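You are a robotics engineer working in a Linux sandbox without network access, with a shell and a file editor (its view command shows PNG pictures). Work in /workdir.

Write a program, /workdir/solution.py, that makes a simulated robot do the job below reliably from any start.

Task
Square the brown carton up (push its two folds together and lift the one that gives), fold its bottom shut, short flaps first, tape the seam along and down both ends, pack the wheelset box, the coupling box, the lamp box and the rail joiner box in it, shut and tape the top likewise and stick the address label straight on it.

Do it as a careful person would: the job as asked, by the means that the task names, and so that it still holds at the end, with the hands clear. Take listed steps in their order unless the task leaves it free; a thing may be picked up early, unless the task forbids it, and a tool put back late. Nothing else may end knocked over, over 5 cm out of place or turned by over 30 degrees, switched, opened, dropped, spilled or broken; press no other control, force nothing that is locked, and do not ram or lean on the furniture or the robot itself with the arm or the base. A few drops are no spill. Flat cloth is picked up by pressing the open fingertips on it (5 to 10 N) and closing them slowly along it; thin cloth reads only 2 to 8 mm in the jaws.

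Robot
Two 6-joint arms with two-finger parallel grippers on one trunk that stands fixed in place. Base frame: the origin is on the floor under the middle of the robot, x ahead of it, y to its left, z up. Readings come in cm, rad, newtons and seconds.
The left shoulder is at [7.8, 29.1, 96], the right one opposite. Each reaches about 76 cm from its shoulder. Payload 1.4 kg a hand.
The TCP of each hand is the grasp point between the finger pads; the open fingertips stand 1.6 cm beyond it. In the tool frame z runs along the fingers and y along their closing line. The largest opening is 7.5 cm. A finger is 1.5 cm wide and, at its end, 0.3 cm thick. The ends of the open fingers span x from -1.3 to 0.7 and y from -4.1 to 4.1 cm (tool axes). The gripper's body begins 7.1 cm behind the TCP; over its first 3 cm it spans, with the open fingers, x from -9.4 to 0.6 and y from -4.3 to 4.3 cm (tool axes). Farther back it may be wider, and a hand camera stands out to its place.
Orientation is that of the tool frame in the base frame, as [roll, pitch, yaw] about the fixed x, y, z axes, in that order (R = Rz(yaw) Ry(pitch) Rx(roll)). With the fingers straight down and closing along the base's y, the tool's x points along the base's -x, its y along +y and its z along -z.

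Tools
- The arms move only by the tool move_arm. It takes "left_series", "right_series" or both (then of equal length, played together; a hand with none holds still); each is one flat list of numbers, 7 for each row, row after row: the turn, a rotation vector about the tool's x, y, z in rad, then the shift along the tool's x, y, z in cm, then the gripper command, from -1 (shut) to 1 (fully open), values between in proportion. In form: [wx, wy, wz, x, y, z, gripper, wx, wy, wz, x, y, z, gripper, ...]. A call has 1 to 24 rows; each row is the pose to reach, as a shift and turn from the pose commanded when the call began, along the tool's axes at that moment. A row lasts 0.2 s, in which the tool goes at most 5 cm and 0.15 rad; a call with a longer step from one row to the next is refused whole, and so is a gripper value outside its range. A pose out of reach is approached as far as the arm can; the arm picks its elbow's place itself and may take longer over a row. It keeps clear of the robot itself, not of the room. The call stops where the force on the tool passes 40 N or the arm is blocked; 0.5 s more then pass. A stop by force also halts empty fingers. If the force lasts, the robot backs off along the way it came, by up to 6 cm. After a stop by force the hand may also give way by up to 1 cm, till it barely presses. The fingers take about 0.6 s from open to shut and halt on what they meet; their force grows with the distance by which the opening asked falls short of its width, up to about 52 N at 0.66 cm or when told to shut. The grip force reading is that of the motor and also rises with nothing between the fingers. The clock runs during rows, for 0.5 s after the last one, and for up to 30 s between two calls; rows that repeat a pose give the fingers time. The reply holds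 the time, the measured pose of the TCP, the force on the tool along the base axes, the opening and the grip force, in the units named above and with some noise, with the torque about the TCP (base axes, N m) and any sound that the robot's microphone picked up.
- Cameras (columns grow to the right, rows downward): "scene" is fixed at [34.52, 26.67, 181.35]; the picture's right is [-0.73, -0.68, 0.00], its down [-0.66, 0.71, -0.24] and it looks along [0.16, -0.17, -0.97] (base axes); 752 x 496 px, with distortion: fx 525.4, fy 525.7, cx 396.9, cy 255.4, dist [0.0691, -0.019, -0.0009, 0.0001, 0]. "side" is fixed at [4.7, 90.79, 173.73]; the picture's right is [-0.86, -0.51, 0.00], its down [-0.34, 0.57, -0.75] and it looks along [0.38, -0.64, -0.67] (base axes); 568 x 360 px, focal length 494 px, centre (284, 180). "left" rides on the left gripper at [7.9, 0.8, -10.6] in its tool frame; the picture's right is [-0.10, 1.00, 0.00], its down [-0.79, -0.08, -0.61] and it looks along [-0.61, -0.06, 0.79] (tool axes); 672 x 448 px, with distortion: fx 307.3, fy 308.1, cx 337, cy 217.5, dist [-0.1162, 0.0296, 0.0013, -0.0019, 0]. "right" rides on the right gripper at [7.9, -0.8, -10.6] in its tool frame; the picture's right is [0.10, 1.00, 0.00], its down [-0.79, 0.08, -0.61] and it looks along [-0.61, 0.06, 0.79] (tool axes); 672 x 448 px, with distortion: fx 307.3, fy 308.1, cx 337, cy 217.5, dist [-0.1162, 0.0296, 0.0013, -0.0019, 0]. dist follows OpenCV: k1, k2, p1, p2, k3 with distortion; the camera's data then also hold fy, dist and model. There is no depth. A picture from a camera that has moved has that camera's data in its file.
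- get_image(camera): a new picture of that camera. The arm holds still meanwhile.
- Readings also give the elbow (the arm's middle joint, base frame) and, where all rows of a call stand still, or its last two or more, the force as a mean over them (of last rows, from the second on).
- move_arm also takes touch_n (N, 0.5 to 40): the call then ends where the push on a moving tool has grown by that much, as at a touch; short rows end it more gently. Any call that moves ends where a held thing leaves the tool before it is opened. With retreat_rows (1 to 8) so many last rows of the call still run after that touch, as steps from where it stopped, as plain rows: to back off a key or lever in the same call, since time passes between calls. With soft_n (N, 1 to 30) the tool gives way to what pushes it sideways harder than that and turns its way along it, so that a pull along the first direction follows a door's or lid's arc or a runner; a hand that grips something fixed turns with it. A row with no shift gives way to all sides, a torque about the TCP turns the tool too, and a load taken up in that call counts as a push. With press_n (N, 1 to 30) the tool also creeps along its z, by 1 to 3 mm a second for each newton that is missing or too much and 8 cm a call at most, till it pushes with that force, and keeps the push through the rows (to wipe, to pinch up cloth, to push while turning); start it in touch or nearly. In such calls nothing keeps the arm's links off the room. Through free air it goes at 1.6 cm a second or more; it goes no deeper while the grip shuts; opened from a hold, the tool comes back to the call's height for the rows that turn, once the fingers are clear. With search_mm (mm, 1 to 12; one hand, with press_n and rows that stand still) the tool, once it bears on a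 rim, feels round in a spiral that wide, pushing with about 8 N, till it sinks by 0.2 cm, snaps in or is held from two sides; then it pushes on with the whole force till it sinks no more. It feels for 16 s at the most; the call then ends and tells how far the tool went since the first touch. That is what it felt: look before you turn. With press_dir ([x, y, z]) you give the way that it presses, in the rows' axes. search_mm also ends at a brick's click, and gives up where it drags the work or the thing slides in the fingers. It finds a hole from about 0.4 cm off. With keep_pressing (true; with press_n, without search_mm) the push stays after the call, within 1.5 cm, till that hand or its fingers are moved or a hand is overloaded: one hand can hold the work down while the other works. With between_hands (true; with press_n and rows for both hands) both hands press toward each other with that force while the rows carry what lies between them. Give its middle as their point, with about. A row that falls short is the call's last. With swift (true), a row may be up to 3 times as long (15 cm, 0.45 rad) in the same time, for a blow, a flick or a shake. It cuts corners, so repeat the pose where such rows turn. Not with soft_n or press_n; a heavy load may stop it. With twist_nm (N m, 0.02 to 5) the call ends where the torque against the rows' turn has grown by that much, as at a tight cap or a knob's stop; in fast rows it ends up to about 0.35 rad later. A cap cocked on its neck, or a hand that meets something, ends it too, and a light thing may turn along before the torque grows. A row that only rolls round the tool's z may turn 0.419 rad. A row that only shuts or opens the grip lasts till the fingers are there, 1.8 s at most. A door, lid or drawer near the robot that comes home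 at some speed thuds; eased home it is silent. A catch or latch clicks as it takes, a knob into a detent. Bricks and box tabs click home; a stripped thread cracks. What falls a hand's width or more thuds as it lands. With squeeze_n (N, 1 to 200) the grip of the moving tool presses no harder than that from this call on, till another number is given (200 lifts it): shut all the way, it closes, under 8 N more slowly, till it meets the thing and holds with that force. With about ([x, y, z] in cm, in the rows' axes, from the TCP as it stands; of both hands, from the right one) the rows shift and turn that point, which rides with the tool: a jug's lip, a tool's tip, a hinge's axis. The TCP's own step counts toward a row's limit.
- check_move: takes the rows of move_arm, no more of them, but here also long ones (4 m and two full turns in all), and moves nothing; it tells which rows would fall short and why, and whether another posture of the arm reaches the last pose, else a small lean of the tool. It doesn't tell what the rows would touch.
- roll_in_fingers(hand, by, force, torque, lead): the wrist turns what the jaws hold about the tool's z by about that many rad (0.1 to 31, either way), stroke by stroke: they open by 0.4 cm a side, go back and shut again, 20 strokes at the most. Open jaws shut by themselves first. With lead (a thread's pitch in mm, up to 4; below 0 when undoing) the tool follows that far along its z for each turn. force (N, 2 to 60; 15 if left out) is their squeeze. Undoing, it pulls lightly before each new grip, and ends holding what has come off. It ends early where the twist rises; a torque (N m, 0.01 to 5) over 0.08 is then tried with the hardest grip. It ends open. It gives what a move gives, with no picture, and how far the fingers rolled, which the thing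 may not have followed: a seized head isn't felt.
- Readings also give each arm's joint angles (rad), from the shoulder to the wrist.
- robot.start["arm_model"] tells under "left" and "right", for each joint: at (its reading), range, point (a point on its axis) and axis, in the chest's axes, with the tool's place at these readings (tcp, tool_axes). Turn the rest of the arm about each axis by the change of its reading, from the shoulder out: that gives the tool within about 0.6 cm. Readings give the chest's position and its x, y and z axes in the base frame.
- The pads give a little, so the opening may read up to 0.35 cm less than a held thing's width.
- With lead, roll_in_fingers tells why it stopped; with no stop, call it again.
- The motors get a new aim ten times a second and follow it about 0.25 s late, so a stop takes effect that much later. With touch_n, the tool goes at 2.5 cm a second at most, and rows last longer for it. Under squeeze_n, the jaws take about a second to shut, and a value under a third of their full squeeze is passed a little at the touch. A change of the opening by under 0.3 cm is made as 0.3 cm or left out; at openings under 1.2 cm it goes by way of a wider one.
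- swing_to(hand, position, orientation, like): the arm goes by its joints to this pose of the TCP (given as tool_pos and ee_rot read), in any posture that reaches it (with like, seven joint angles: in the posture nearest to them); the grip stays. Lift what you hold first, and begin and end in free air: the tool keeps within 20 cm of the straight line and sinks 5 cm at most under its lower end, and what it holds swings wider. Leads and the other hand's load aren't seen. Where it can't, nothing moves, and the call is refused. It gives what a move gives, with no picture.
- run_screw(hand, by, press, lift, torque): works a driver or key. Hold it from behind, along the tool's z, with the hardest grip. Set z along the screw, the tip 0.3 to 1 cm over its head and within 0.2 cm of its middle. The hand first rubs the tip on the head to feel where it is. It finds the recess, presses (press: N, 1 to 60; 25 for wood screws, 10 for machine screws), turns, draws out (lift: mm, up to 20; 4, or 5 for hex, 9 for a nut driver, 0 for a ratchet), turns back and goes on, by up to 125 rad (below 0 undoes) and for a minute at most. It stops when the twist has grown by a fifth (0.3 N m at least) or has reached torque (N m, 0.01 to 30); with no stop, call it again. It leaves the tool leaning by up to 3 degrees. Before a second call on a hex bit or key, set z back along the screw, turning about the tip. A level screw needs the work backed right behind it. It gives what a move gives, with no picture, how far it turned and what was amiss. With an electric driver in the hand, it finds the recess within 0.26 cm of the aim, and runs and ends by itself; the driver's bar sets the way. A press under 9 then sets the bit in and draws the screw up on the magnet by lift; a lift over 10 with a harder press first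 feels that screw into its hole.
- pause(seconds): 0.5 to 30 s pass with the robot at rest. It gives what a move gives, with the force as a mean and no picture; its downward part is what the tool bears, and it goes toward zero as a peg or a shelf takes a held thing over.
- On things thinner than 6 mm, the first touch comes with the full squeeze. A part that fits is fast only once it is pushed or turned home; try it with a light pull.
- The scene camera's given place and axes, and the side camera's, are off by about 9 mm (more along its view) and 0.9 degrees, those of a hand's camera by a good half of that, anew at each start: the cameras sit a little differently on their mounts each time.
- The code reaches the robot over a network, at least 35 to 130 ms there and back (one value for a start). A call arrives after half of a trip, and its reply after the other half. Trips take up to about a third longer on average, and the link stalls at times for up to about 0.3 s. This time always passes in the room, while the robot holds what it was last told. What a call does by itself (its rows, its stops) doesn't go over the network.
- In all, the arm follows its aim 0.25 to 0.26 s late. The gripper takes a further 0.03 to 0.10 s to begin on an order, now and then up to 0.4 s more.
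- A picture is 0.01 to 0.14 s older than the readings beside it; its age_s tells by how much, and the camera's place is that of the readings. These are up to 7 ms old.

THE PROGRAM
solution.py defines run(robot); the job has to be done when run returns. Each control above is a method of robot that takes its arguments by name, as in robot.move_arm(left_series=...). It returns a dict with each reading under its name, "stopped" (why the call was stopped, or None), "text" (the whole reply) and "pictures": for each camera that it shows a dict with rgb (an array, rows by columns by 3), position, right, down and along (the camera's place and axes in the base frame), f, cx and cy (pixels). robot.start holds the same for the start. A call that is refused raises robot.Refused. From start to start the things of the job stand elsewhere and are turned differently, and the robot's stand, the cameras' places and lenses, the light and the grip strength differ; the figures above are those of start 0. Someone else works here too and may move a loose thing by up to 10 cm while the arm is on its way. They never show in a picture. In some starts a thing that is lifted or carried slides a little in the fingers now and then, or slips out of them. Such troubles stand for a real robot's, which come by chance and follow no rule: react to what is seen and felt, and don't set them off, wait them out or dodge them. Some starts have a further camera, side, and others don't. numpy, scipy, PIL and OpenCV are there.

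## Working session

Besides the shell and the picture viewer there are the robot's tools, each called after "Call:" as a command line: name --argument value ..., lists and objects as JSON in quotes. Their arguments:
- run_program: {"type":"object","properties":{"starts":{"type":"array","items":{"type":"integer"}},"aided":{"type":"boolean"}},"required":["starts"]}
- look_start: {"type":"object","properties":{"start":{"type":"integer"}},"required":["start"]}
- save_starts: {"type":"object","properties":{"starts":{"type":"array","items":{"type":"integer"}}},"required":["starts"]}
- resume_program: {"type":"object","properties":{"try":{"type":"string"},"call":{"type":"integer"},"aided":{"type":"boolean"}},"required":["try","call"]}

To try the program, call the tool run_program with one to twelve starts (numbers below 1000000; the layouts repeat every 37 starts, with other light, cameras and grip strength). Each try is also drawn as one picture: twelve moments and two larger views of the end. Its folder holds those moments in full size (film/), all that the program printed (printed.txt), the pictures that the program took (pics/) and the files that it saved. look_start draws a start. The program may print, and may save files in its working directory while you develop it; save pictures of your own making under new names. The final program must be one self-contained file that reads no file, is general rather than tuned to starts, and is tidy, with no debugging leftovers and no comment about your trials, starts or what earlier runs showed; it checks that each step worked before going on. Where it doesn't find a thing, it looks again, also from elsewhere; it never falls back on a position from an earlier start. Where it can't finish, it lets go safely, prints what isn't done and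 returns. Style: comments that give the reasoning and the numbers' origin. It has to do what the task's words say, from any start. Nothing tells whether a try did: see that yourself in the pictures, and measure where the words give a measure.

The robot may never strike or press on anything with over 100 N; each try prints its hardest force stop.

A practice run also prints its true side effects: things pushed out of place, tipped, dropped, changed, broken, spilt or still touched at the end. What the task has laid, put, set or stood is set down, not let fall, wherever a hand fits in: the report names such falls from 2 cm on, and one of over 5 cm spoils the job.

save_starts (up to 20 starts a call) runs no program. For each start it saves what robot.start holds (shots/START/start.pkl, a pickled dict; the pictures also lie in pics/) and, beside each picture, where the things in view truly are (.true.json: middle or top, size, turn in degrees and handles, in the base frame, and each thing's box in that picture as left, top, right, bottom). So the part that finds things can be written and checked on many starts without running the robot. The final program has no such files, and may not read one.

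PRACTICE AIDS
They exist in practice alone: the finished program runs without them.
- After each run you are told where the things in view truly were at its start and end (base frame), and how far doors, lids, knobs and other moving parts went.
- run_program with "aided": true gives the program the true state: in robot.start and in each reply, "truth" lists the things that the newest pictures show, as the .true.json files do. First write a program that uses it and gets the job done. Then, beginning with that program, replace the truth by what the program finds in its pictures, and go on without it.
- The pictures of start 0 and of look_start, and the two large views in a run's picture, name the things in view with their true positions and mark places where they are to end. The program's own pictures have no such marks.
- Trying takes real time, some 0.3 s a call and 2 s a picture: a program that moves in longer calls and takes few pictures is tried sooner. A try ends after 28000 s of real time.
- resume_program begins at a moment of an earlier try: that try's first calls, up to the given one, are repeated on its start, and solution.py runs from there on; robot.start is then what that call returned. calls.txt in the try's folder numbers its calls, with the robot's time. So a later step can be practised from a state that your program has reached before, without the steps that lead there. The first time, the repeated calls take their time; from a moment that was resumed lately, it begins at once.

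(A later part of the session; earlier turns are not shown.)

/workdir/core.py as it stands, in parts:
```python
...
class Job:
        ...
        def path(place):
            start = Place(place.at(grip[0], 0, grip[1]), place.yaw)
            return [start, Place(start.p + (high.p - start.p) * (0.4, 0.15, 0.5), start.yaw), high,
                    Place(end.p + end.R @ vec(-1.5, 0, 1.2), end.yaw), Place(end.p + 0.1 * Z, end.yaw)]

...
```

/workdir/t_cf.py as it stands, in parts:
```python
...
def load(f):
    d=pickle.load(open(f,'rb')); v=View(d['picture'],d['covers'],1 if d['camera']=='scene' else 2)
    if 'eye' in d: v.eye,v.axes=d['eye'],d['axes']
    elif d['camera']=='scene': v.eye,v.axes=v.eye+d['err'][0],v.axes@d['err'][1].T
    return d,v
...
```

Call:
run_program --starts '[30,21,25,14,16,19,10,24]' --aided true

```text
start 30: the program ran to its end; ended at 1358 s after 602 calls; force stops 0; side effects: none; picture: runs/083_start30/film.png
truly, at the start (base frame, cm): brown carton middle [45.5, 17.5, 80.2], turned -86.0 degrees; wheelset box middle [40.0, -12.7, 83.1], turned 0.0 degrees; brown carton inside top [41.6, 17.2, 87.6], turned -86.0 degrees; coupling box middle [39.9, -22.1, 82.6], turned 2.0 degrees; lamp box middle [50.3, -12.7, 82.8], turned -2.0 degrees; rail joiner box middle [50.0, -22.1, 82.7], turned -2.0 degrees; address label middle [62.0, -17.5, 88.9], turned -90.0 degrees; brown carton front bottom flap middle [37.3, 16.9, 80.2], turned to 0.0 degrees (shut 90.0, open 0.0); brown carton left bottom flap middle [37.5, 20.2, 80.8], turned to 0.0 degrees (shut 90.0, open 0.0); brown carton back bottom flap middle [38.3, 2.5, 81.1], turned to 0.0 degrees (shut 90.0, open 0.0); brown carton left wall middle [45.3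, 20.8, 80.8], turned to 2.0 degrees (shut 90.0, open 0.0); brown carton back wall middle [46.6, 3.1, 81.1], turned to 178.0 degrees (shut 90.0, open 0.0); brown carton left top flap middle [53.1, 21.4, 80.8], turned to 0.0 degrees (shut 90.0, open 0.0); brown carton front top flap middle [53.8, 18.1, 80.2], turned to 0.0 degrees (shut 90.0, open 0.0); brown carton back top flap middle [54.8, 3.7, 81.1], turned to 0.0 degrees (shut 90.0, open 0.0); brown carton right top flap middle [54.7, 0.4, 80.4], turned to -0.0 degrees (shut 90.0, open 0.0)
truly, at the end (base frame, cm): brown carton middle [52.8, 11.4, 84.7], turned -114.0 degrees; brown carton inside top [46.0, 14.4, 80.8], turned -114.0 degrees; lamp box middle [46.0, 19.9, 82.1], turned 68.0 degrees; rail joiner box middle [41.9, 10.4, 82.0], turned 67.0 degrees; address label middle [43.4, 15.3, 89.5], turned -25.0 degrees; red tape gun middle [46.8, 46.8, 82.9], turned -7.0 degrees; brown carton left wall middle [50.3, 24.2, 84.7], turned to 89.8 degrees (shut 90.0, open 0.0); brown carton left top flap middle [48.8, 20.8, 88.9], turned to 89.9 degrees (shut 90.0, open 0.0); brown carton back wall middle [39.2, 17.4, 84.7], turned to 90.2 degrees (shut 90.0, open 0.0); brown carton back top flap middle [42.6, 15.9, 89.3], turned to 90.1 degrees (shut 90.0, open 0.0); brown carton left bottom flap middle [48.8, 20.8, 80.5], turned to 89.7 degrees (shut 90.0, open 0.0)
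truly, parts that move: brown carton front bottom flap turns from 90 (shut) to 0 (open) degrees: 0 at the start, -2.3 to 90.3 on the way, 90 at the end; brown carton left bottom flap turns from 90 (shut) to 0 (open) degrees: 0 at the start, 0 to 136.4 on the way, 89.7 at the end; brown carton back bottom flap turns from 90 (shut) to 0 (open) degrees: 0 at the start, -0.3 to 90.3 on the way, 90 at the end; brown carton left wall turns from 90 (shut) to 0 (open) degrees: 2 at the start, 2 to 135 on the way, 89.8 at the end; brown carton back wall turns from 90 (shut) to 0 (open) degrees: 178 at the start, 45 to 178 on the way, 90.2 at the end; brown carton left top flap turns from 90 (shut) to 0 (open) degrees: 0 at the start, 0 to 129.8 on the way, 89.9 at the end; brown carton front top flap turns from 90 (shut) to 0 (open) degrees: 0 at the start, -0.3 to 90.3 on the way, 90.2 at the end; brown carton back top flap turns from 90 (shut) to 0 (open) degrees: 0 at the start, -5.4 to 90.3 on the way, 90.1 at the end
[0] ## calibrated: things off [ 0.1 -0.1] sd [0.1 0.1] zeros [ 0  0  0 -1  0 -1] [ 0  0  0  4  0 -1]
[16] end call 602 t 1358.4 real 1481 s

start 21: the program ran to its end; ended at 1353 s after 620 calls; force stops 0; side effects: none; picture: runs/083_start21/film.png
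truly, at the start (base frame, cm): brown carton middle [51.7, 28.0, 80.2], turned -98.0 degrees; wheelset box middle [51.5, -2.9, 83.1], turned -3.0 degrees; brown carton inside top [47.7, 28.5, 87.6], turned -98.0 degrees; coupling box middle [50.9, -12.2, 82.6], turned -1.0 degrees; lamp box middle [61.8, -3.4, 82.8], turned -5.0 degrees; rail joiner box middle [61.0, -12.8, 82.7], turned -5.0 degrees; address label middle [73.2, -8.8, 88.9], turned -93.0 degrees; brown carton back bottom flap middle [41.5, 14.7, 81.1], turned to 0.0 degrees (shut 90.0, open 0.0); brown carton front bottom flap middle [43.5, 29.1, 80.2], turned to 0.0 degrees (shut 90.0, open 0.0); brown carton left bottom flap middle [44.3, 32.3, 80.8], turned to 0.0 degrees (shut 90.0, open 0.0); brown carton back wall middle [49.7, 13.6, 81.1], turned to 178.0 degrees (shut 90.0, open 0.0); brown carton left wall middle [52.1, 31.2, 80.8], turned to 2.0 degrees (shut 90.0, open 0.0); spares board middle [62.2, -8.2, 80.7], turned -93.0 degrees; brown carton right wall middle [49.2, 10.4, 80.4], turned to 2.0 degrees (shut 90.0, open 0.0); brown carton back top flap middle [57.8, 12.5, 81.1], turned to 0.0 degrees (shut 90.0, open 0.0); brown carton left top flap middle [59.9, 30.1, 80.8], turned to 0.0 degrees (shut 90.0, open 0.0)
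truly, at the end (base frame, cm): brown carton middle [55.3, 15.9, 84.7], turned -111.0 degrees; wheelset box middle [53.2, 21.5, 82.4], turned 69.0 degrees; brown carton inside top [48.3, 18.6, 80.8], turned -111.0 degrees; coupling box middle [49.6, 12.4, 81.9], turned 67.0 degrees; lamp box middle [48.2, 23.5, 82.1], turned 68.0 degrees; rail joiner box middle [44.6, 14.4, 82.0], turned 69.0 degrees; address label middle [46.0, 19.4, 89.5], turned -22.0 degrees; red tape gun middle [58.0, 55.4, 82.9], turned 7.0 degrees; brown carton left wall middle [52.1, 28.5, 84.7], turned to 89.8 degrees (shut 90.0, open 0.0); brown carton left top flap middle [50.8, 25.1, 88.9], turned to 89.9 degrees (shut 90.0, open 0.0); brown carton back wall middle [41.4, 21.2, 84.7], turned to 90.2 degrees (shut 90.0, open 0.0); brown carton back top flap middle [44.8, 19.9, 89.3], turned to 90.2 degrees (shut 90.0, open 0.0); brown carton left bottom flap middle [50.8, 25.1, 80.5], turned to 89.7 degrees (shut 90.0, open 0.0); brown carton back bottom flap middle [44.8, 19.9, 80.2], turned to 90.0 degrees (shut 90.0, open 0.0)
truly, parts that move: brown carton back bottom flap turns from 90 (shut) to 0 (open) degrees: 0 at the start, -0.5 to 90.3 on the way, 90 at the end; brown carton front bottom flap turns from 90 (shut) to 0 (open) degrees: 0 at the start, -2.5 to 90.3 on the way, 90 at the end; brown carton left bottom flap turns from 90 (shut) to 0 (open) degrees: 0 at the start, -1.1 to 136.5 on the way, 89.7 at the end; brown carton back wall turns from 90 (shut) to 0 (open) degrees: 178 at the start, 45 to 178 on the way, 90.2 at the end; brown carton left wall turns from 90 (shut) to 0 (open) degrees: 2 at the start, 2 to 135 on the way, 89.8 at the end; brown carton right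 wall turns from 90 (shut) to 0 (open) degrees: 2 at the start, 2 to 135 on the way, 89.8 at the end; brown carton back top flap turns from 90 (shut) to 0 (open) degrees: 0 at the start, -0.4 to 90.3 on the way, 90.2 at the end; brown carton left top flap turns from 90 (shut) to 0 (open) degrees: 0 at the start, 0 to 129.8 on the way, 89.9 at the end
[0] ## calibrated: things off [0.2 0. ] sd [0.1 0.1] zeros [0 0 0 3 3 1] [ 0  0  0 -4 -1  0]
[16] end call 620 t 1353.1 real 1441 s

start 25: the program ran to its end; ended at 1336 s after 605 calls; force stops 0; side effects: none; picture: runs/083_start25/film.png
truly, at the start (base frame, cm): brown carton middle [50.3, 10.7, 80.2], turned -99.0 degrees; wheelset box middle [52.0, -22.9, 83.1], turned 0.0 degrees; brown carton inside top [46.4, 11.3, 87.6], turned -99.0 degrees; coupling box middle [51.9, -32.3, 82.6], turned 2.0 degrees; lamp box middle [62.3, -23.0, 82.8], turned -2.0 degrees; rail joiner box middle [62.0, -32.4, 82.7], turned -2.0 degrees; address label middle [74.0, -27.8, 88.9], turned -90.0 degrees; brown carton left bottom flap middle [43.0, 15.1, 80.8], turned to 0.0 degrees (shut 90.0, open 0.0); brown carton front bottom flap middle [42.2, 11.9, 80.2], turned to 0.0 degrees (shut 90.0, open 0.0); brown carton left wall middle [50.8, 13.9, 80.8], turned to 2.0 degrees (shut 90.0, open 0.0); red tape gun middle [56.4, 31.2, 82.9], turned 0.0 degrees; brown carton left top flap middle [58.6, 12.8, 80.8], turned to 0.0 degrees (shut 90.0, open 0.0); brown carton back bottom flap middle [40.0, -2.4, 81.1], turned to 0.0 degrees (shut 90.0, open 0.0); brown carton front top flap middle [58.5, 9.5, 80.2], turned to 0.0 degrees (shut 90.0, open 0.0); brown carton right bottom flap middle [39.9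, -5.7, 80.4], turned to -0.0 degrees (shut 90.0, open 0.0); brown carton back wall middle [48.2, -3.6, 81.1], turned to 178.0 degrees (shut 90.0, open 0.0)
truly, at the end (base frame, cm): brown carton middle [55.5, 8.6, 84.7], turned -109.0 degrees; wheelset box middle [53.1, 14.7, 82.4], turned 71.0 degrees; brown carton inside top [48.5, 11.1, 80.8], turned -109.0 degrees; coupling box middle [50.0, 5.6, 81.9], turned 72.0 degrees; lamp box middle [47.9, 16.6, 82.1], turned 71.0 degrees; rail joiner box middle [44.9, 7.1, 82.0], turned 72.0 degrees; address label middle [46.0, 11.8, 89.5], turned -19.0 degrees; ballast bowl middle [3.0, 77.0, 83.4], turned -90.0 degrees; red tape gun middle [56.5, 32.1, 82.9], turned 1.0 degrees; brown carton left wall middle [52.0, 21.2, 84.7], turned to 89.8 degrees (shut 90.0, open 0.0)
truly, parts that move: brown carton left bottom flap turns from 90 (shut) to 0 (open) degrees: 0 at the start, -0.1 to 137.2 on the way, 89.7 at the end; brown carton front bottom flap turns from 90 (shut) to 0 (open) degrees: 0 at the start, -0.8 to 90.3 on the way, 90 at the end; brown carton left wall turns from 90 (shut) to 0 (open) degrees: 2 at the start, 2 to 135 on the way, 89.8 at the end; brown carton left top flap turns from 90 (shut) to 0 (open) degrees: 0 at the start, 0 to 129.8 on the way, 89.8 at the end; brown carton back bottom flap turns from 90 (shut) to 0 (open) degrees: 0 at the start, -0.3 to 90.3 on the way, 90 at the end; brown carton front top flap turns from 90 (shut) to 0 (open) degrees: 0 at the start, 0 to 90.3 on the way, 90.1 at the end; brown carton right bottom flap turns from 90 (shut) to 0 (open) degrees: -0 at the start, -0.4 to 134.9 on the way, 89.7 at the end; brown carton back wall turns from 90 (shut) to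 0 (open) degrees: 178 at the start, 45 to 178 on the way, 90.2 at the end
[0] ## calibrated: things off [0.3 0.2] sd [0.1 0.1] zeros [0 0 0 1 0 0] [ 0  0  0 -2  2  4]
[16] end call 605 t 1336.2 real 1447 s

start 14: the program ran to its end; ended at 628 s after 273 calls; force stops 0; side effects: none; picture: runs/083_start14/film.png
truly, at the start (base frame, cm): wheelset box middle [46.5, -7.6, 83.1], turned 1.0 degrees; brown carton inside top [42.6, 24.0, 87.6], turned -83.0 degrees; coupling box middle [46.6, -17.0, 82.6], turned 3.0 degrees; lamp box middle [56.8, -7.5, 82.8], turned -1.0 degrees; rail joiner box middle [56.7, -16.9, 82.7], turned -1.0 degrees; address label middle [68.6, -12.2, 88.9], turned -89.0 degrees; brown carton back bottom flap middle [40.0, 9.1, 81.1], turned to 0.0 degrees (shut 90.0, open 0.0); brown carton front bottom flap middle [38.4, 23.5, 80.2], turned to 0.0 degrees (shut 90.0, open 0.0); spares board middle [57.6, -12.3, 80.7], turned -89.0 degrees; brown carton left bottom flap middle [38.4, 26.8, 80.8], turned to 0.0 degrees (shut 90.0, open 0.0); brown carton right bottom flap middle [40.8, 5.9, 80.4], turned to -0.0 degrees (shut 90.0, open 0.0); brown carton back wall middle [48.2, 10.0, 81.1], turned to 178.0 degrees (shut 90.0, open 0.0); brown carton left wall middle [46.2, 27.7, 80.8], turned to 2.0 degrees (shut 90.0, open 0.0); brown carton right wall middle [48.6, 6.8, 80.4], turned to 2.0 degrees (shut 90.0, open 0.0); brown carton back top flap middle [56.4, 11.0, 81.1], turned to 0.0 degrees (shut 90.0, open 0.0); brown carton front top flap middle [54.8, 25.4, 80.2], turned to 0.0 degrees (shut 90.0, open 0.0)
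truly, at the end (base frame, cm): brown carton middle [39.5, 16.1, 91.9], turned -111.0 degrees; wheelset box middle [46.5, -7.6, 83.1], turned 1.0 degrees; brown carton inside top [46.4, 13.5, 95.9], turned -111.0 degrees; coupling box middle [46.6, -17.0, 82.6], turned 3.0 degrees; lamp box middle [56.8, -7.5, 82.8], turned -1.0 degrees; rail joiner box middle [56.7, -16.9, 82.7], turned -1.0 degrees; address label middle [68.6, -12.2, 88.9], turned -89.0 degrees; brown carton left wall middle [50.3, 23.4, 91.9], turned to 89.9 degrees (shut 90.0, open 0.0); brown carton left bottom flap middle [48.9, 20.0, 96.1], turned to 90.0 degrees (shut 90.0, open 0.0); brown carton left top flap middle [50.3, 23.4, 84.0], turned to -0.0 degrees (shut 90.0, open 0.0); brown carton front bottom flap middle [42.9, 14.8, 96.5], turned to 90.2 degrees (shut 90.0, open 0.0); red tape gun middle [69.4, 55.2, 82.9], turned 131.0 degrees; brown carton front top flap middle [39.5, 16.1, 83.6], turned to 0.9 degrees (shut 90.0, open 0.0)
truly, parts that move: brown carton back bottom flap turns from 90 (shut) to 0 (open) degrees: 0 at the start, -0.1 to 90.3 on the way, 90.3 at the end; brown carton front bottom flap turns from 90 (shut) to 0 (open) degrees: 0 at the start, -2.2 to 90.3 on the way, 90.2 at the end; brown carton left bottom flap turns from 90 (shut) to 0 (open) degrees: 0 at the start, 0 to 136.7 on the way, 90 at the end; brown carton right bottom flap turns from 90 (shut) to 0 (open) degrees: -0 at the start, -0.9 to 135.7 on the way, 90 at the end; brown carton back wall turns from 90 (shut) to 0 (open) degrees: 178 at the start, 45 to 178 on the way, 90.1 at the end; brown carton left wall turns from 90 (shut) to 0 (open) degrees: 2 at the start, 2 to 135 on the way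, 89.9 at the end; brown carton right wall turns from 90 (shut) to 0 (open) degrees: 2 at the start, 2 to 135 on the way, 89.9 at the end; brown carton back top flap turns from 90 (shut) to 0 (open) degrees: 0 at the start, 0 to 1.7 on the way, 1.1 at the end
[0] ## calibrated: things off [ 0.1 -0. ] sd [0.1 0.1] zeros [ 0  0  0 -5 -1  1] [-1  0  0 -1 -1  2]
[6] a move was stopped: stopped in row 6 (left hand): the held thing left the tool; .
[6] a move was stopped: stopped in row 17 (left hand): the held thing left the tool;.
[6] the left hand can't reach [61. 49. 86.].
[6] the left hand can't reach [61. 49. 86.].
[6] FAILED at call 267 Snag("the left hand can't reach [61. 49. 86.]") ['attempt:1216']
[6] end call 273 t 627.2 real 706 s

start 16: the program ran to its end; ended at 1446 s after 653 calls; force stops 0; side effects: none; picture: runs/083_start16/film.png
truly, at the start (base frame, cm): brown carton middle [48.7, 25.3, 80.2], turned -89.0 degrees; wheelset box middle [45.0, -7.7, 83.1], turned 0.0 degrees; brown carton inside top [44.7, 25.3, 87.6], turned -89.0 degrees; coupling box middle [44.9, -17.1, 82.6], turned 2.0 degrees; lamp box middle [55.3, -7.7, 82.8], turned -2.0 degrees; rail joiner box middle [55.0, -17.1, 82.7], turned -2.0 degrees; address label middle [67.0, -12.5, 88.9], turned -90.0 degrees; spares board middle [56.0, -12.5, 80.7], turned -90.0 degrees; brown carton back bottom flap middle [40.6, 10.7, 81.1], turned to 0.0 degrees (shut 90.0, open 0.0); brown carton front bottom flap middle [40.4, 25.2, 80.2], turned to 0.0 degrees (shut 90.0, open 0.0); brown carton left bottom flap middle [40.8, 28.5, 80.8], turned to 0.0 degrees (shut 90.0, open 0.0); brown carton back wall middle [48.8, 10.8, 81.1], turned to 178.0 degrees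 (shut 90.0, open 0.0); brown carton left wall middle [48.7, 28.6, 80.8], turned to 2.0 degrees (shut 90.0, open 0.0); label feeder middle [69.6, -12.5, 85.1], turned -90.0 degrees; brown carton back top flap middle [57.1, 10.9, 81.1], turned to 0.0 degrees (shut 90.0, open 0.0); brown carton right top flap middle [56.7, 7.6, 80.4], turned to -0.0 degrees (shut 90.0, open 0.0)
truly, at the end (base frame, cm): brown carton middle [52.3, 11.1, 84.7], turned -113.0 degrees; wheelset box middle [50.8, 17.4, 82.4], turned 69.0 degrees; brown carton inside top [45.5, 14.0, 80.8], turned -113.0 degrees; lamp box middle [45.3, 19.2, 82.1], turned 68.0 degrees; rail joiner box middle [41.6, 10.0, 82.0], turned -112.0 degrees; address label middle [43.3, 15.0, 89.5], turned -24.0 degrees; red tape gun middle [51.1, 47.4, 82.9], turned 11.0 degrees; brown carton left wall middle [49.7, 23.8, 84.7], turned to 89.8 degrees (shut 90.0, open 0.0); brown carton left top flap middle [48.2, 20.4, 88.9], turned to 89.9 degrees (shut 90.0, open 0.0); brown carton back wall middle [38.7, 16.9, 84.7], turned to 90.2 degrees (shut 90.0, open 0.0); brown carton back top flap middle [42.1, 15.5, 89.3], turned to 90.2 degrees (shut 90.0, open 0.0); brown carton left bottom flap middle [48.2, 20.4, 80.5], turned to 89.7 degrees (shut 90.0, open 0.0)
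truly, parts that move: brown carton back bottom flap turns from 90 (shut) to 0 (open) degrees: 0 at the start, -1 to 90.3 on the way, 90 at the end; brown carton front bottom flap turns from 90 (shut) to 0 (open) degrees: 0 at the start, 0 to 90.3 on the way, 90 at the end; brown carton left bottom flap turns from 90 (shut) to 0 (open) degrees: 0 at the start, -1 to 135.5 on the way, 89.7 at the end; brown carton back wall turns from 90 (shut) to 0 (open) degrees: 178 at the start, 45 to 178 on the way, 90.2 at the end; brown carton left wall turns from 90 (shut) to 0 (open) degrees: 2 at the start, 2 to 135 on the way, 89.8 at the end; brown carton back top flap turns from 90 (shut) to 0 (open) degrees: 0 at the start, 0 to 90.3 on the way, 90.2 at the end; brown carton right top flap turns from 90 (shut) to 0 (open) degrees: -0 at the start, -0.3 to 136.6 on the way, 89.9 at the end; brown carton left top flap turns from 90 (shut) to 0 (open) degrees: 0 at the start, -0.1 to 129.8 on the way, 89.9 at the end
[0] ## calibrated: things off [0.2 0.2] sd [0.1 0. ] zeros [ 0  0  0 -2 -2  1] [ 0  0  0  4 -2 -1]
[16] end call 653 t 1445.5 real 1598 s

start 19: the program ran to its end; ended at 1365 s after 643 calls; force stops 0; side effects: none; picture: runs/083_start19/film.png
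truly, at the start (base frame, cm): brown carton middle [51.4, 27.1, 80.2], turned -85.0 degrees; wheelset box middle [54.4, -10.2, 83.1], turned -17.0 degrees; brown carton inside top [47.5, 26.7, 87.6], turned -85.0 degrees; coupling box middle [51.6, -19.1, 82.6], turned -15.0 degrees; lamp box middle [64.3, -13.2, 82.8], turned -19.0 degrees; rail joiner box middle [61.2, -22.1, 82.7], turned -19.0 degrees; address label middle [74.1, -21.2, 88.9], turned -107.0 degrees; brown carton back bottom flap middle [44.6, 11.9, 81.1], turned to 0.0 degrees (shut 90.0, open 0.0); spares board middle [63.5, -18.0, 80.7], turned -107.0 degrees; brown carton right bottom flap middle [45.3, 8.7, 80.4], turned to -0.0 degrees (shut 90.0, open 0.0); brown carton front bottom flap middle [43.2, 26.3, 80.2], turned to 0.0 degrees (shut 90.0, open 0.0); brown carton left bottom flap middle [43.3, 29.6, 80.8], turned to 0.0 degrees (shut 90.0, open 0.0); brown carton back wall middle [52.8, 12.7, 81.1], turned to 178.0 degrees (shut 90.0, open 0.0); brown carton right wall middle [53.1, 9.4, 80.4], turned to 2.0 degrees (shut 90.0, open 0.0); brown carton left wall middle [51.1, 30.4, 80.8], turned to 2.0 degrees (shut 90.0, open 0.0); label feeder middle [76.5, -22.0, 85.1], turned -107.0 degrees
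truly, at the end (base frame, cm): brown carton middle [55.4, 11.0, 84.7], turned -114.0 degrees; wheelset box middle [54.2, 17.3, 82.4], turned 63.0 degrees; brown carton inside top [48.6, 14.0, 80.8], turned -114.0 degrees; coupling box middle [49.7, 8.4, 81.9], turned -114.0 degrees; lamp box middle [48.7, 19.0, 82.1], turned 67.0 degrees; rail joiner box middle [44.3, 10.4, 82.0], turned -115.0 degrees; address label middle [46.6, 15.1, 89.5], turned -24.0 degrees; red tape gun middle [57.7, 49.9, 82.9], turned 3.0 degrees; brown carton left wall middle [52.9, 23.8, 84.7], turned to 89.8 degrees (shut 90.0, open 0.0); brown carton left top flap middle [51.4, 20.4, 88.9], turned to 89.9 degrees (shut 90.0, open 0.0); brown carton back wall middle [41.8, 17.0, 84.7], turned to 90.2 degrees (shut 90.0, open 0.0); brown carton back top flap middle [45.1, 15.5, 89.3], turned to 90.2 degrees (shut 90.0, open 0.0)
truly, parts that move: brown carton back bottom flap turns from 90 (shut) to 0 (open) degrees: 0 at the start, -1.1 to 90.3 on the way, 90 at the end; brown carton right bottom flap turns from 90 (shut) to 0 (open) degrees: -0 at the start, -1.4 to 136.1 on the way, 89.7 at the end; brown carton front bottom flap turns from 90 (shut) to 0 (open) degrees: 0 at the start, -1.4 to 90.3 on the way, 90 at the end; brown carton left bottom flap turns from 90 (shut) to 0 (open) degrees: 0 at the start, 0 to 136.3 on the way, 89.7 at the end; brown carton back wall turns from 90 (shut) to 0 (open) degrees: 178 at the start, 45 to 178 on the way, 90.2 at the end; brown carton right wall turns from 90 (shut) to 0 (open) degrees: 2 at the start, 2 to 135 on the way, 89.8 at the end; brown carton left wall turns from 90 (shut) to 0 (open) degrees: 2 at the start, 2 to 135 on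 the way, 89.8 at the end; brown carton front top flap turns from 90 (shut) to 0 (open) degrees: 0 at the start, -0.4 to 90.3 on the way, 90.2 at the end
[0] ## calibrated: things off [0.3 0.1] sd [0.1 0.1] zeros [ 0  0  0 -5 -1 -2] [ 0  0  1  4 -1  0]
[9] the fingers missed the coupling box.
[16] end call 643 t 1364.9 real 1426 s

start 10: the program ran to its end; ended at 1343 s after 612 calls; force stops 0; side effects: none; picture: runs/083_start10/film.png
truly, at the start (base frame, cm): brown carton middle [48.4, 25.7, 80.2], turned -92.0 degrees; wheelset box middle [52.4, -7.5, 83.1], turned -1.0 degrees; brown carton inside top [44.4, 25.9, 87.6], turned -92.0 degrees; coupling box middle [52.2, -16.9, 82.6], turned 1.0 degrees; lamp box middle [62.7, -7.6, 82.8], turned -3.0 degrees; rail joiner box middle [62.3, -17.0, 82.7], turned -3.0 degrees; address label middle [74.4, -12.6, 88.9], turned -91.0 degrees; brown carton back bottom flap middle [39.6, 11.5, 81.1], turned to 0.0 degrees (shut 90.0, open 0.0); brown carton front bottom flap middle [40.1, 26.0, 80.2], turned to 0.0 degrees (shut 90.0, open 0.0); brown carton left bottom flap middle [40.6, 29.2, 80.8], turned to 0.0 degrees (shut 90.0, open 0.0); spares board middle [63.4, -12.5, 80.7], turned -91.0 degrees; brown carton back wall middle [47.9, 11.2, 81.1], turned to 178.0 degrees (shut 90.0, open 0.0); brown carton right wall middle [47.8, 8.0, 80.4], turned to 2.0 degrees (shut 90.0, open 0.0); brown carton left wall middle [48.5, 29.0, 80.8], turned to 2.0 degrees (shut 90.0, open 0.0); brown carton back top flap middle [56.1, 11.0, 81.1], turned to 0.0 degrees (shut 90.0, open 0.0); brown carton right top flap middle [55.6, 7.7, 80.4], turned to -0.0 degrees (shut 90.0, open 0.0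)
truly, at the end (base frame, cm): brown carton middle [55.3, 11.4, 84.7], turned -114.0 degrees; wheelset box middle [53.2, 16.8, 82.4], turned 68.0 degrees; brown carton inside top [48.5, 14.3, 80.8], turned -114.0 degrees; coupling box middle [50.0, 9.3, 81.9], turned -113.0 degrees; lamp box middle [48.2, 19.3, 82.1], turned 67.0 degrees; rail joiner box middle [44.8, 11.1, 82.0], turned -112.0 degrees; address label middle [45.9, 15.5, 89.5], turned -24.0 degrees; red tape gun middle [57.3, 51.3, 82.9], turned -8.0 degrees; brown carton left wall middle [52.8, 24.1, 84.7], turned to 89.8 degrees (shut 90.0, open 0.0); brown carton left top flap middle [51.3, 20.7, 88.9], turned to 89.9 degrees (shut 90.0, open 0.0); brown carton back wall middle [41.7, 17.3, 84.7], turned to 90.2 degrees (shut 90.0, open 0.0); brown carton back top flap middle [45.0, 15.8, 89.3], turned to 90.2 degrees (shut 90.0, open 0.0)
truly, parts that move: brown carton back bottom flap turns from 90 (shut) to 0 (open) degrees: 0 at the start, -0.5 to 90.3 on the way, 90 at the end; brown carton front bottom flap turns from 90 (shut) to 0 (open) degrees: 0 at the start, 0 to 90.3 on the way, 90 at the end; brown carton left bottom flap turns from 90 (shut) to 0 (open) degrees: 0 at the start, 0 to 136.2 on the way, 89.7 at the end; brown carton back wall turns from 90 (shut) to 0 (open) degrees: 178 at the start, 45 to 178 on the way, 90.2 at the end; brown carton right wall turns from 90 (shut) to 0 (open) degrees: 2 at the start, 2 to 135 on the way, 89.8 at the end; brown carton left wall turns from 90 (shut) to 0 (open) degrees: 2 at the start, 2 to 135 on the way, 89.8 at the end; brown carton back top flap turns from 90 (shut) to 0 (open) degrees: 0 at the start, 0 to 90.3 on the way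, 90.2 at the end; brown carton right top flap turns from 90 (shut) to 0 (open) degrees: -0 at the start, -3.3 to 136.4 on the way, 89.9 at the end
[0] ## calibrated: things off [0.2 0.1] sd [0.1 0.1] zeros [ 0  0  0  1 -1  0] [ 0  0  0 -1  1  1]
[16] end call 612 t 1342.9 real 1461 s

start 24: the program ran to its end; ended at 1804 s after 827 calls; force stops 0; side effects: none; picture: runs/083_start24/film.png
truly, at the start (base frame, cm): wheelset box middle [40.0, -22.7, 83.1], turned 0.0 degrees; brown carton inside top [39.0, 10.5, 87.6], turned -90.0 degrees; coupling box middle [39.9, -32.1, 82.6], turned 2.0 degrees; lamp box middle [50.3, -22.7, 82.8], turned -2.0 degrees; rail joiner box middle [50.0, -32.1, 82.7], turned -2.0 degrees; address label middle [62.0, -27.5, 88.9], turned -90.0 degrees; brown carton left bottom flap middle [35.1, 13.8, 80.8], turned to 0.0 degrees (shut 90.0, open 0.0); brown carton front bottom flap middle [34.7, 10.5, 80.2], turned to 0.0 degrees (shut 90.0, open 0.0); brown carton back bottom flap middle [34.7, -4.0, 81.1], turned to 0.0 degrees (shut 90.0, open 0.0); brown carton left wall middle [43.0, 13.8, 80.8], turned to 2.0 degrees (shut 90.0, open 0.0); brown carton right bottom flap middle [35.1, -7.3, 80.4], turned to -0.0 degrees (shut 90.0, open 0.0); brown carton back wall middle [43.0, -4.0, 81.1], turned to 178.0 degrees (shut 90.0, open 0.0); brown carton right wall middle [43.0, -7.3, 80.4], turned to 2.0 degrees (shut 90.0, open 0.0); brown carton left top flap middle [50.9, 13.8, 80.8], turned to 0.0 degrees (shut 90.0, open 0.0); brown carton front top flap middle [51.3, 10.5, 80.2], turned to 0.0 degrees (shut 90.0, open 0.0); brown carton back top flap middle [51.3, -4.0, 81.1], turned to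 0.0 degrees (shut 90.0, open 0.0)
truly, at the end (base frame, cm): brown carton middle [51.5, 9.5, 84.7], turned -109.0 degrees; wheelset box middle [49.2, 15.2, 82.4], turned 72.0 degrees; brown carton inside top [44.5, 11.9, 80.8], turned -109.0 degrees; coupling box middle [46.3, 6.0, 81.9], turned 72.0 degrees; lamp box middle [43.9, 16.8, 82.1], turned 73.0 degrees; rail joiner box middle [40.9, 7.2, 82.0], turned 72.0 degrees; address label middle [41.4, 12.9, 89.5], turned -19.0 degrees; red tape gun middle [45.6, 32.4, 82.9], turned 1.0 degrees; brown carton left wall middle [47.9, 22.0, 84.7], turned to 89.8 degrees (shut 90.0, open 0.0); spares board middle [51.0, -27.5, 80.7], turned -90.0 degrees; brown carton left top flap middle [46.8, 18.5, 88.9], turned to 89.8 degrees (shut 90.0, open 0.0); brown carton back wall middle [37.5, 14.2, 84.7], turned to 90.2 degrees (shut 90.0, open 0.0); brown carton back top flap middle [41.0, 13.0, 89.3], turned to 89.6 degrees (shut 90.0, open 0.0); brown carton left bottom flap middle [46.8, 18.5, 80.5], turned to 89.7 degrees (shut 90.0, open 0.0)
truly, parts that move: brown carton left bottom flap turns from 90 (shut) to 0 (open) degrees: 0 at the start, -0.4 to 136.2 on the way, 89.7 at the end; brown carton front bottom flap turns from 90 (shut) to 0 (open) degrees: 0 at the start, 0 to 90.3 on the way, 90 at the end; brown carton back bottom flap turns from 90 (shut) to 0 (open) degrees: 0 at the start, -0.2 to 90.3 on the way, 90 at the end; brown carton left wall turns from 90 (shut) to 0 (open) degrees: 2 at the start, 2 to 135 on the way, 89.8 at the end; brown carton right bottom flap turns from 90 (shut) to 0 (open) degrees: -0 at the start, -0.3 to 135.9 on the way, 89.7 at the end; brown carton back wall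 turns from 90 (shut) to 0 (open) degrees: 178 at the start, 45 to 178 on the way, 90.2 at the end; brown carton right wall turns from 90 (shut) to 0 (open) degrees: 2 at the start, 2 to 90.4 on the way, 89.8 at the end; brown carton left top flap turns from 90 (shut) to 0 (open) degrees: 0 at the start, 0 to 129.8 on the way, 89.8 at the end
[0] ## calibrated: things off [0.2 0. ] sd [0.1 0.1] zeros [0 0 0 2 0 3] [ 0  0  0 -1  2  0]
[6] a move was stopped: stopped in row 5 (left hand): the held thing left the tool; .
[14] the tape didn't take everywhere.
[14] the tape didn't take everywhere.
[14] the tape didn't take everywhere.
[14] the tape didn't take everywhere.
[16] end call 827 t 1804.3 real 2006 s
```

```bash
cd /workdir; grep -n -A40 '^\[6\]' runs/083_start14/log.txt | cut -c1-220 | head -60; echo ======; grep -A22 '^\[6\]' runs/083_start24/log.txt | cut -c1-200 | head -40;  grep -A40 '^\[14\]' runs/083_start24/log.txt | cut -c1-200
```

```text
23:[6] call 173 t450 tape the bottom
24-   !! 178 ['stopped in row 6 (left hand): the held thing left the tool; the commanded pose is now the measured one']
25-Once more, since a move was stopped: stopped in row 6 (left hand): the held thing left the tool; .
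26-   snag at call 178
27-    183 true [46.5 13.6 91.9] -21 s-0 n40 fnan l86 rnan tilt 0 | err [ 0.1 -0. ] 0 s+0 n-2 f+nan l-2 r+nan
28-   !! 246 ['heard: thud', 'stopped in row 17 (left hand): the held thing left the tool; the commanded pose is now the measured one']
29-Once more, since a move was stopped: stopped in row 17 (left hand): the held thing left the tool;.
30-   snag at call 246
31-    252 true [46.4 13.4 91.9] -21 s-0 n90 fnan l90 rnan tilt 0 | err [-0.1 -0. ] 0 s+0 n-0 f+nan l+0 r+nan
32-    gun [57.6 46.7] 41 err [-19.3  -2.6]
33-Once more, since the left hand can't reach [61. 49. 86.].
34-   snag at call 258
35-    263 true [46.4 13.4 91.9] -21 s-0 n90 fnan l90 rnan tilt 0 | err [-0.  0.] 0 s+0 n-0 f+nan l+0 r+nan
36-Once more, since the left hand can't reach [61. 49. 86.].
37-   snag at call 263
38-    267 true [46.4 13.4 91.9] -21 s-0 n90 fnan l90 rnan tilt 0 | err [-0.  0.] -0 s+0 n-0 f+nan l+0 r+nan
39-FAILED at call 267 Snag("the left hand can't reach [61. 49. 86.]") ['attempt:1216']
40-   snag at call 267
41-Traceback (most recent call last):
42-  File "/workdir/core.py", line 1213, in attempt
43-    return step()
44-  File "/workdir/core.py", line 1923, in tape
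45-    self.take_gun()
46-    ~~~~~~~~~~~~~^^
47-  File "/workdir/core.py", line 1475, in take_gun
48-    gun = self.grasp_gun(working_grasp)
49-  File "/workdir/core.py", line 1430, in grasp_gun
50-    gun = self.reach_for("gun", lambda gun: {hand: grasp(gun, 6)._replace(gap=WIDE)}, "left")
51-  File "/workdir/core.py", line 1333, in reach_for
52-    self.rig.travel(goals_of(before))
53-    ~~~~~~~~~~~~~~~^^^^^^^^^^^^^^^^^^
54-  File "/workdir/core.py", line 539, in travel
55-    routes = self.routes({hand: goals[hand] for hand in order}, margin)
56-  File "/workdir/core.py", line 553, in routes
57-    raise Snag(f"the {hand.name} hand can't reach {goal.p.round()}")
58-core.Snag: the left hand can't reach [61. 49. 86.]
59-
60-The above exception was the direct cause of the following exception:
61-
62-Traceback (most recent call last):
63-  File "/workdir/dev.py", line 121, in go_
======
[6] call 173 t430 tape the bottom
   !! 183 ['stopped in row 5 (left hand): the held thing left the tool; the commanded pose is now the measured one']
Once more, since a move was stopped: stopped in row 5 (left hand): the held thing left the tool; .
   snag at call 183
    189 true [46.6 10.3 91.9] -12 s-0 n50 fnan l87 rnan tilt 0 | err [-0.1  0. ] -0 s+0 n+3 f+nan l-2 r+nan
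    204 true [45.  13.8 91.9] -21 s-0 n50 fnan l87 rnan tilt 0 | err [-0.1 -0. ] 0 s+0
    gun [46.6 48.1] 116 err [-0.3  0.2]
    273 true [44.6 13.7 91.9] -21 s-0 n90 fnan l90 rnan tilt 0 | err [0.1 0. ] 1
[7] call 274 t641 turn the carton over
    291 true [44.8 24.9 87.6] -16 s0 n1 f1 l-0 r0 tilt 0 | err [-0.1  0. ] 0
    308 true [44.8 24.9 84.7] -15 s0 n1 f1 l0 rnan tilt 0 | err [0.  0.1] 1
[8] call 309 t715 pack the wheelset box
    wheelset box [35.   2.9] 41 err [0.1 0. ]
    wheelset box [49.1 28.4] 77 err [0.  0.1]
    343 true [44.9 24.9 84.7] -14 s0 n1 f1 l0 rnan tilt 0 | err [-0.   0.1] 1
[9] call 344 t781 pack the coupling box
    coupling box [35.1  2.9] 26 err [0.1 0. ]
    coupling box [48.  23.8] 80 err [1.  4.8]
    376 true [44.9 24.9 84.7] -14 s0 n0 f1 l0 rnan tilt 0 | err [-0.1  0.1] 1
[10] call 377 t846 pack the lamp box
    lamp box [ 49.5 -27.2] -5 err [0.3 0.1]
    lamp box [34.6  3.4] 56 err [ 0.1 -0. ]
    lamp box [43.8 29.6] 77 err [-0.   0.1]
[14] call 527 t1184 tape the top
Once more, since the tape didn't take everywhere.
   snag at call 582
    593 true [44.6 13.7 84.7] -22 s0 n90 fnan l90 rnan tilt 0 | err [ 0.1 -0. ] 0 s-0 n-0 f+nan l+0 r+nan
Once more, since the tape didn't take everywhere.
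   snag at call 630
    641 true [44.6 13.7 84.7] -22 s0 n90 fnan l90 rnan tilt 0 | err [ 0. -0.] 0 s-0 n+0 f+nan l+0 r+nan
Once more, since the tape didn't take everywhere.
   snag at call 678
    689 true [44.5 13.7 84.7] -22 s0 n90 fnan l90 rnan tilt 0 | err [ 0. -0.] 0 s-0 n+0 f+nan l+0 r+nan
Once more, since the tape didn't take everywhere.
   snag at call 726
    737 true [44.4 13.6 84.7] -21 s0 n90 fnan l90 rnan tilt 0 | err [ 0. -0.] 0 s-0 n+0 f+nan l+0 r+nan
    782 true [44.1 13.6 84.7] -20 s0 n90 fnan l90 rnan tilt 0 | err [ 0.  -0.1] 0
[15] call 783 t1686 put the tape gun back
[16] call 792 t1702 stick the label on
    802 true [44.5 11.8 84.7] -19 s0 nnan f90 lnan r90 tilt 0 | err [ 0. -0.] -0
end call 827 t 1804.3 real 2006 s
```

View /workdir/runs/083_start24/film.png

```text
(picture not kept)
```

```bash
cd /workdir; cat tr.py; cat t_rol.py; python3 - <<'E'
import pickle,numpy as np,sys
sys.path.insert(0,'/workdir')
import dev
from t_rol import recs
E
```

```text
"tr.py FIRST LAST [run] : the trace of a try; positions in the frame of the carton as the program believed it"
import sys,glob,pickle; from dev import *
d=sorted(glob.glob('runs/'+(sys.argv[3] if len(sys.argv)>3 else '')+'*'))[-1]; a,b=int(sys.argv[1]),int(sys.argv[2]); f=open(d+'/trace.pkl','rb')
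fm=lambda v,k=1:'('+','.join('%.*f'%(k,x) for x in v)+')'
while True:
    try: r=pickle.load(f)
    except EOFError: break
    if not a<=r['n']<=b: continue
    c=r['carton']; P=c.place if c else Place(NOTHING,0); out=[]
    for k,h in r['hands'].items():
        g=h['goal']
        if g is not None: out.append(f"{k.upper()}{fm(P.local(h['p']))} e{fm((h['p']-g.p)@P.R)} r{fm(np.degrees(rotvec(h['R']@g.R.T))@P.R,0)} F{fm(h['F']@P.R,0)}"+(' w%.2f'%h['w'] if h['w']>.1 else ''))
    t=true_carton(r['T'],c or Carton(P,True,False))
    if t: t,tilt=t; out.append('| '+fm(P.local(t.place.p))+' y%.0f s%.0f n%.0f f%.0f l%.0f r%.0f'%(t.place.yaw-P.yaw,*t[3:8])+(' tilt%.0f'%tilt if tilt>1.5 else ''))
    print(r['n'],r['by'],*out,*[f'{k}{v}' for k,v in r['heard'].items()])
"where the roller truly was, against the true seam"
import sys,glob; from dev import *
def recs(d):
    f=open(d+'/trace.pkl','rb')
    while True:
        try: yield pickle.load(f)
        except EOFError: return
if __name__=='__main__':
 for d in sorted(sum([glob.glob('runs/'+a+'*') for a in sys.argv[1:]],[])):
    out=[]
    for r in recs(d):
        by=r['by'].split(':')[0]; h=r['hands']['l']; c=r['carton']
        if by not in('tack','lay_strip','down_left_end') or h['goal'] is None or length(h['goal'].push)<5: continue
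        t=true_carton(r['T'],c); g=r['T'].get('red tape gun')
        if not t: continue
        P=t[0].place; s='%s%d(%.1f'%(by[0],r['heard'].get('rip',0),P.local(h['p'])[0])
        if g:
            a,b=P.local(vec(*g['handles'][0])),P.local(vec(*g['centre'])); s+=' T%.1f'%(a+(b-a)*2.4)[0]
        out.append(s+')')
    print(d[5:],*out)
```

```bash
cd /workdir; cat > t_rip.py <<'E'
import pickle,sys,glob,numpy as np,dev
def recs(d):
    f=open(d+'/trace.pkl','rb')
    while True:
        try: yield pickle.load(f)
        except EOFError: return
for d in sorted(glob.glob('runs/'+sys.argv[1]+'*')):
    line=''
    for r in recs(d):
        n=r['by'].split(':')[0]
        if n in('tack','lay_strip','down_left_end'):
            h=r['heard']
            if h: line+=' %d%s:%s'%(r['n'],n[0],''.join(k[0]+str(v) for k,v in h.items()))
        elif n=='lay_gun_down' and line: print(d[-8:],line); line=''
E
python3 t_rip.py 083
```

```text
_start10  190t:r2 199d:r1 200d:s1 219l:r1 222l:r5 223l:r2 232d:r1 233d:s1
_start10  519t:r2 528d:r2s1 529d:r1s1 548l:r1 549l:r1 551l:r5 552l:r2 561d:r2s1 562d:r1s1
_start16  233t:r2 234d:r1 241d:r1 242d:s1 262l:r1 263l:r1 265l:r5 266l:r2 274d:r1 275d:s1
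_start16  562t:r2 570d:r2s1 571d:r1s1 591l:r1 592l:r1 594l:r5 595l:r2 603d:r2s1 604d:r1s1
_start19  191t:r2 200d:r1 201d:s1 221l:r1 222l:r1 224l:r5 225l:r2 234d:r1 235d:s1
_start19  549t:r2 559d:r2s1 560d:r1s1 579l:r1 582l:r5 583l:r2 592d:r2s1 593d:r1s1
_start21  195t:r2 196d:r1 201d:r1 202d:s1 222l:r2 225l:r4 226l:r2 227d:r1 232d:r1 233d:s1
_start21  530t:r2 537d:r2s1 538d:s1 558l:r1 561l:r5 562l:r2 569d:r2s1 570d:s1
_start24  224t:r2 232d:r1 233d:s1 251l:r2 252l:r1 254l:r4 255l:r3 262d:r1 263d:s1
_start24  543t:r2 544d:r1 549d:r2s1 550d:s1 568l:r3s1 571l:r4 572l:r3 580d:r1s1 581d:r1s1
_start24  618l:r1s1 620l:r4 621l:r2 622d:r1 627d:r2s1 628d:r1s1
_start24  666l:r1s1 668l:r4 669l:r2 670d:r1 675d:r2s1 676d:r1s1
_start24  714l:r1s1 716l:r4 717l:r3 723d:r2s1 724d:r1s1
_start24  761l:r2s1 764l:r4 765l:r2 766d:r1 771d:r2s1 772d:s1
_start25  190t:r2 199d:r1 200d:s1 219l:r1 222l:r5 223l:r2 231d:r1 232d:s1
_start25  507t:r2 515d:r2s1 516d:s1 535l:r1 536l:r1 538l:r5 539l:r2 548d:r2s1 549d:r1s1
_start30  190t:r2 197d:r1 198d:s1 218l:r1 221l:r4 222l:r3 229d:r1 230d:s1
_start30  511t:r2 518d:r2s1 519d:s1 540l:r1 543l:r4 544l:r3 551d:r2s1 552d:s1
```

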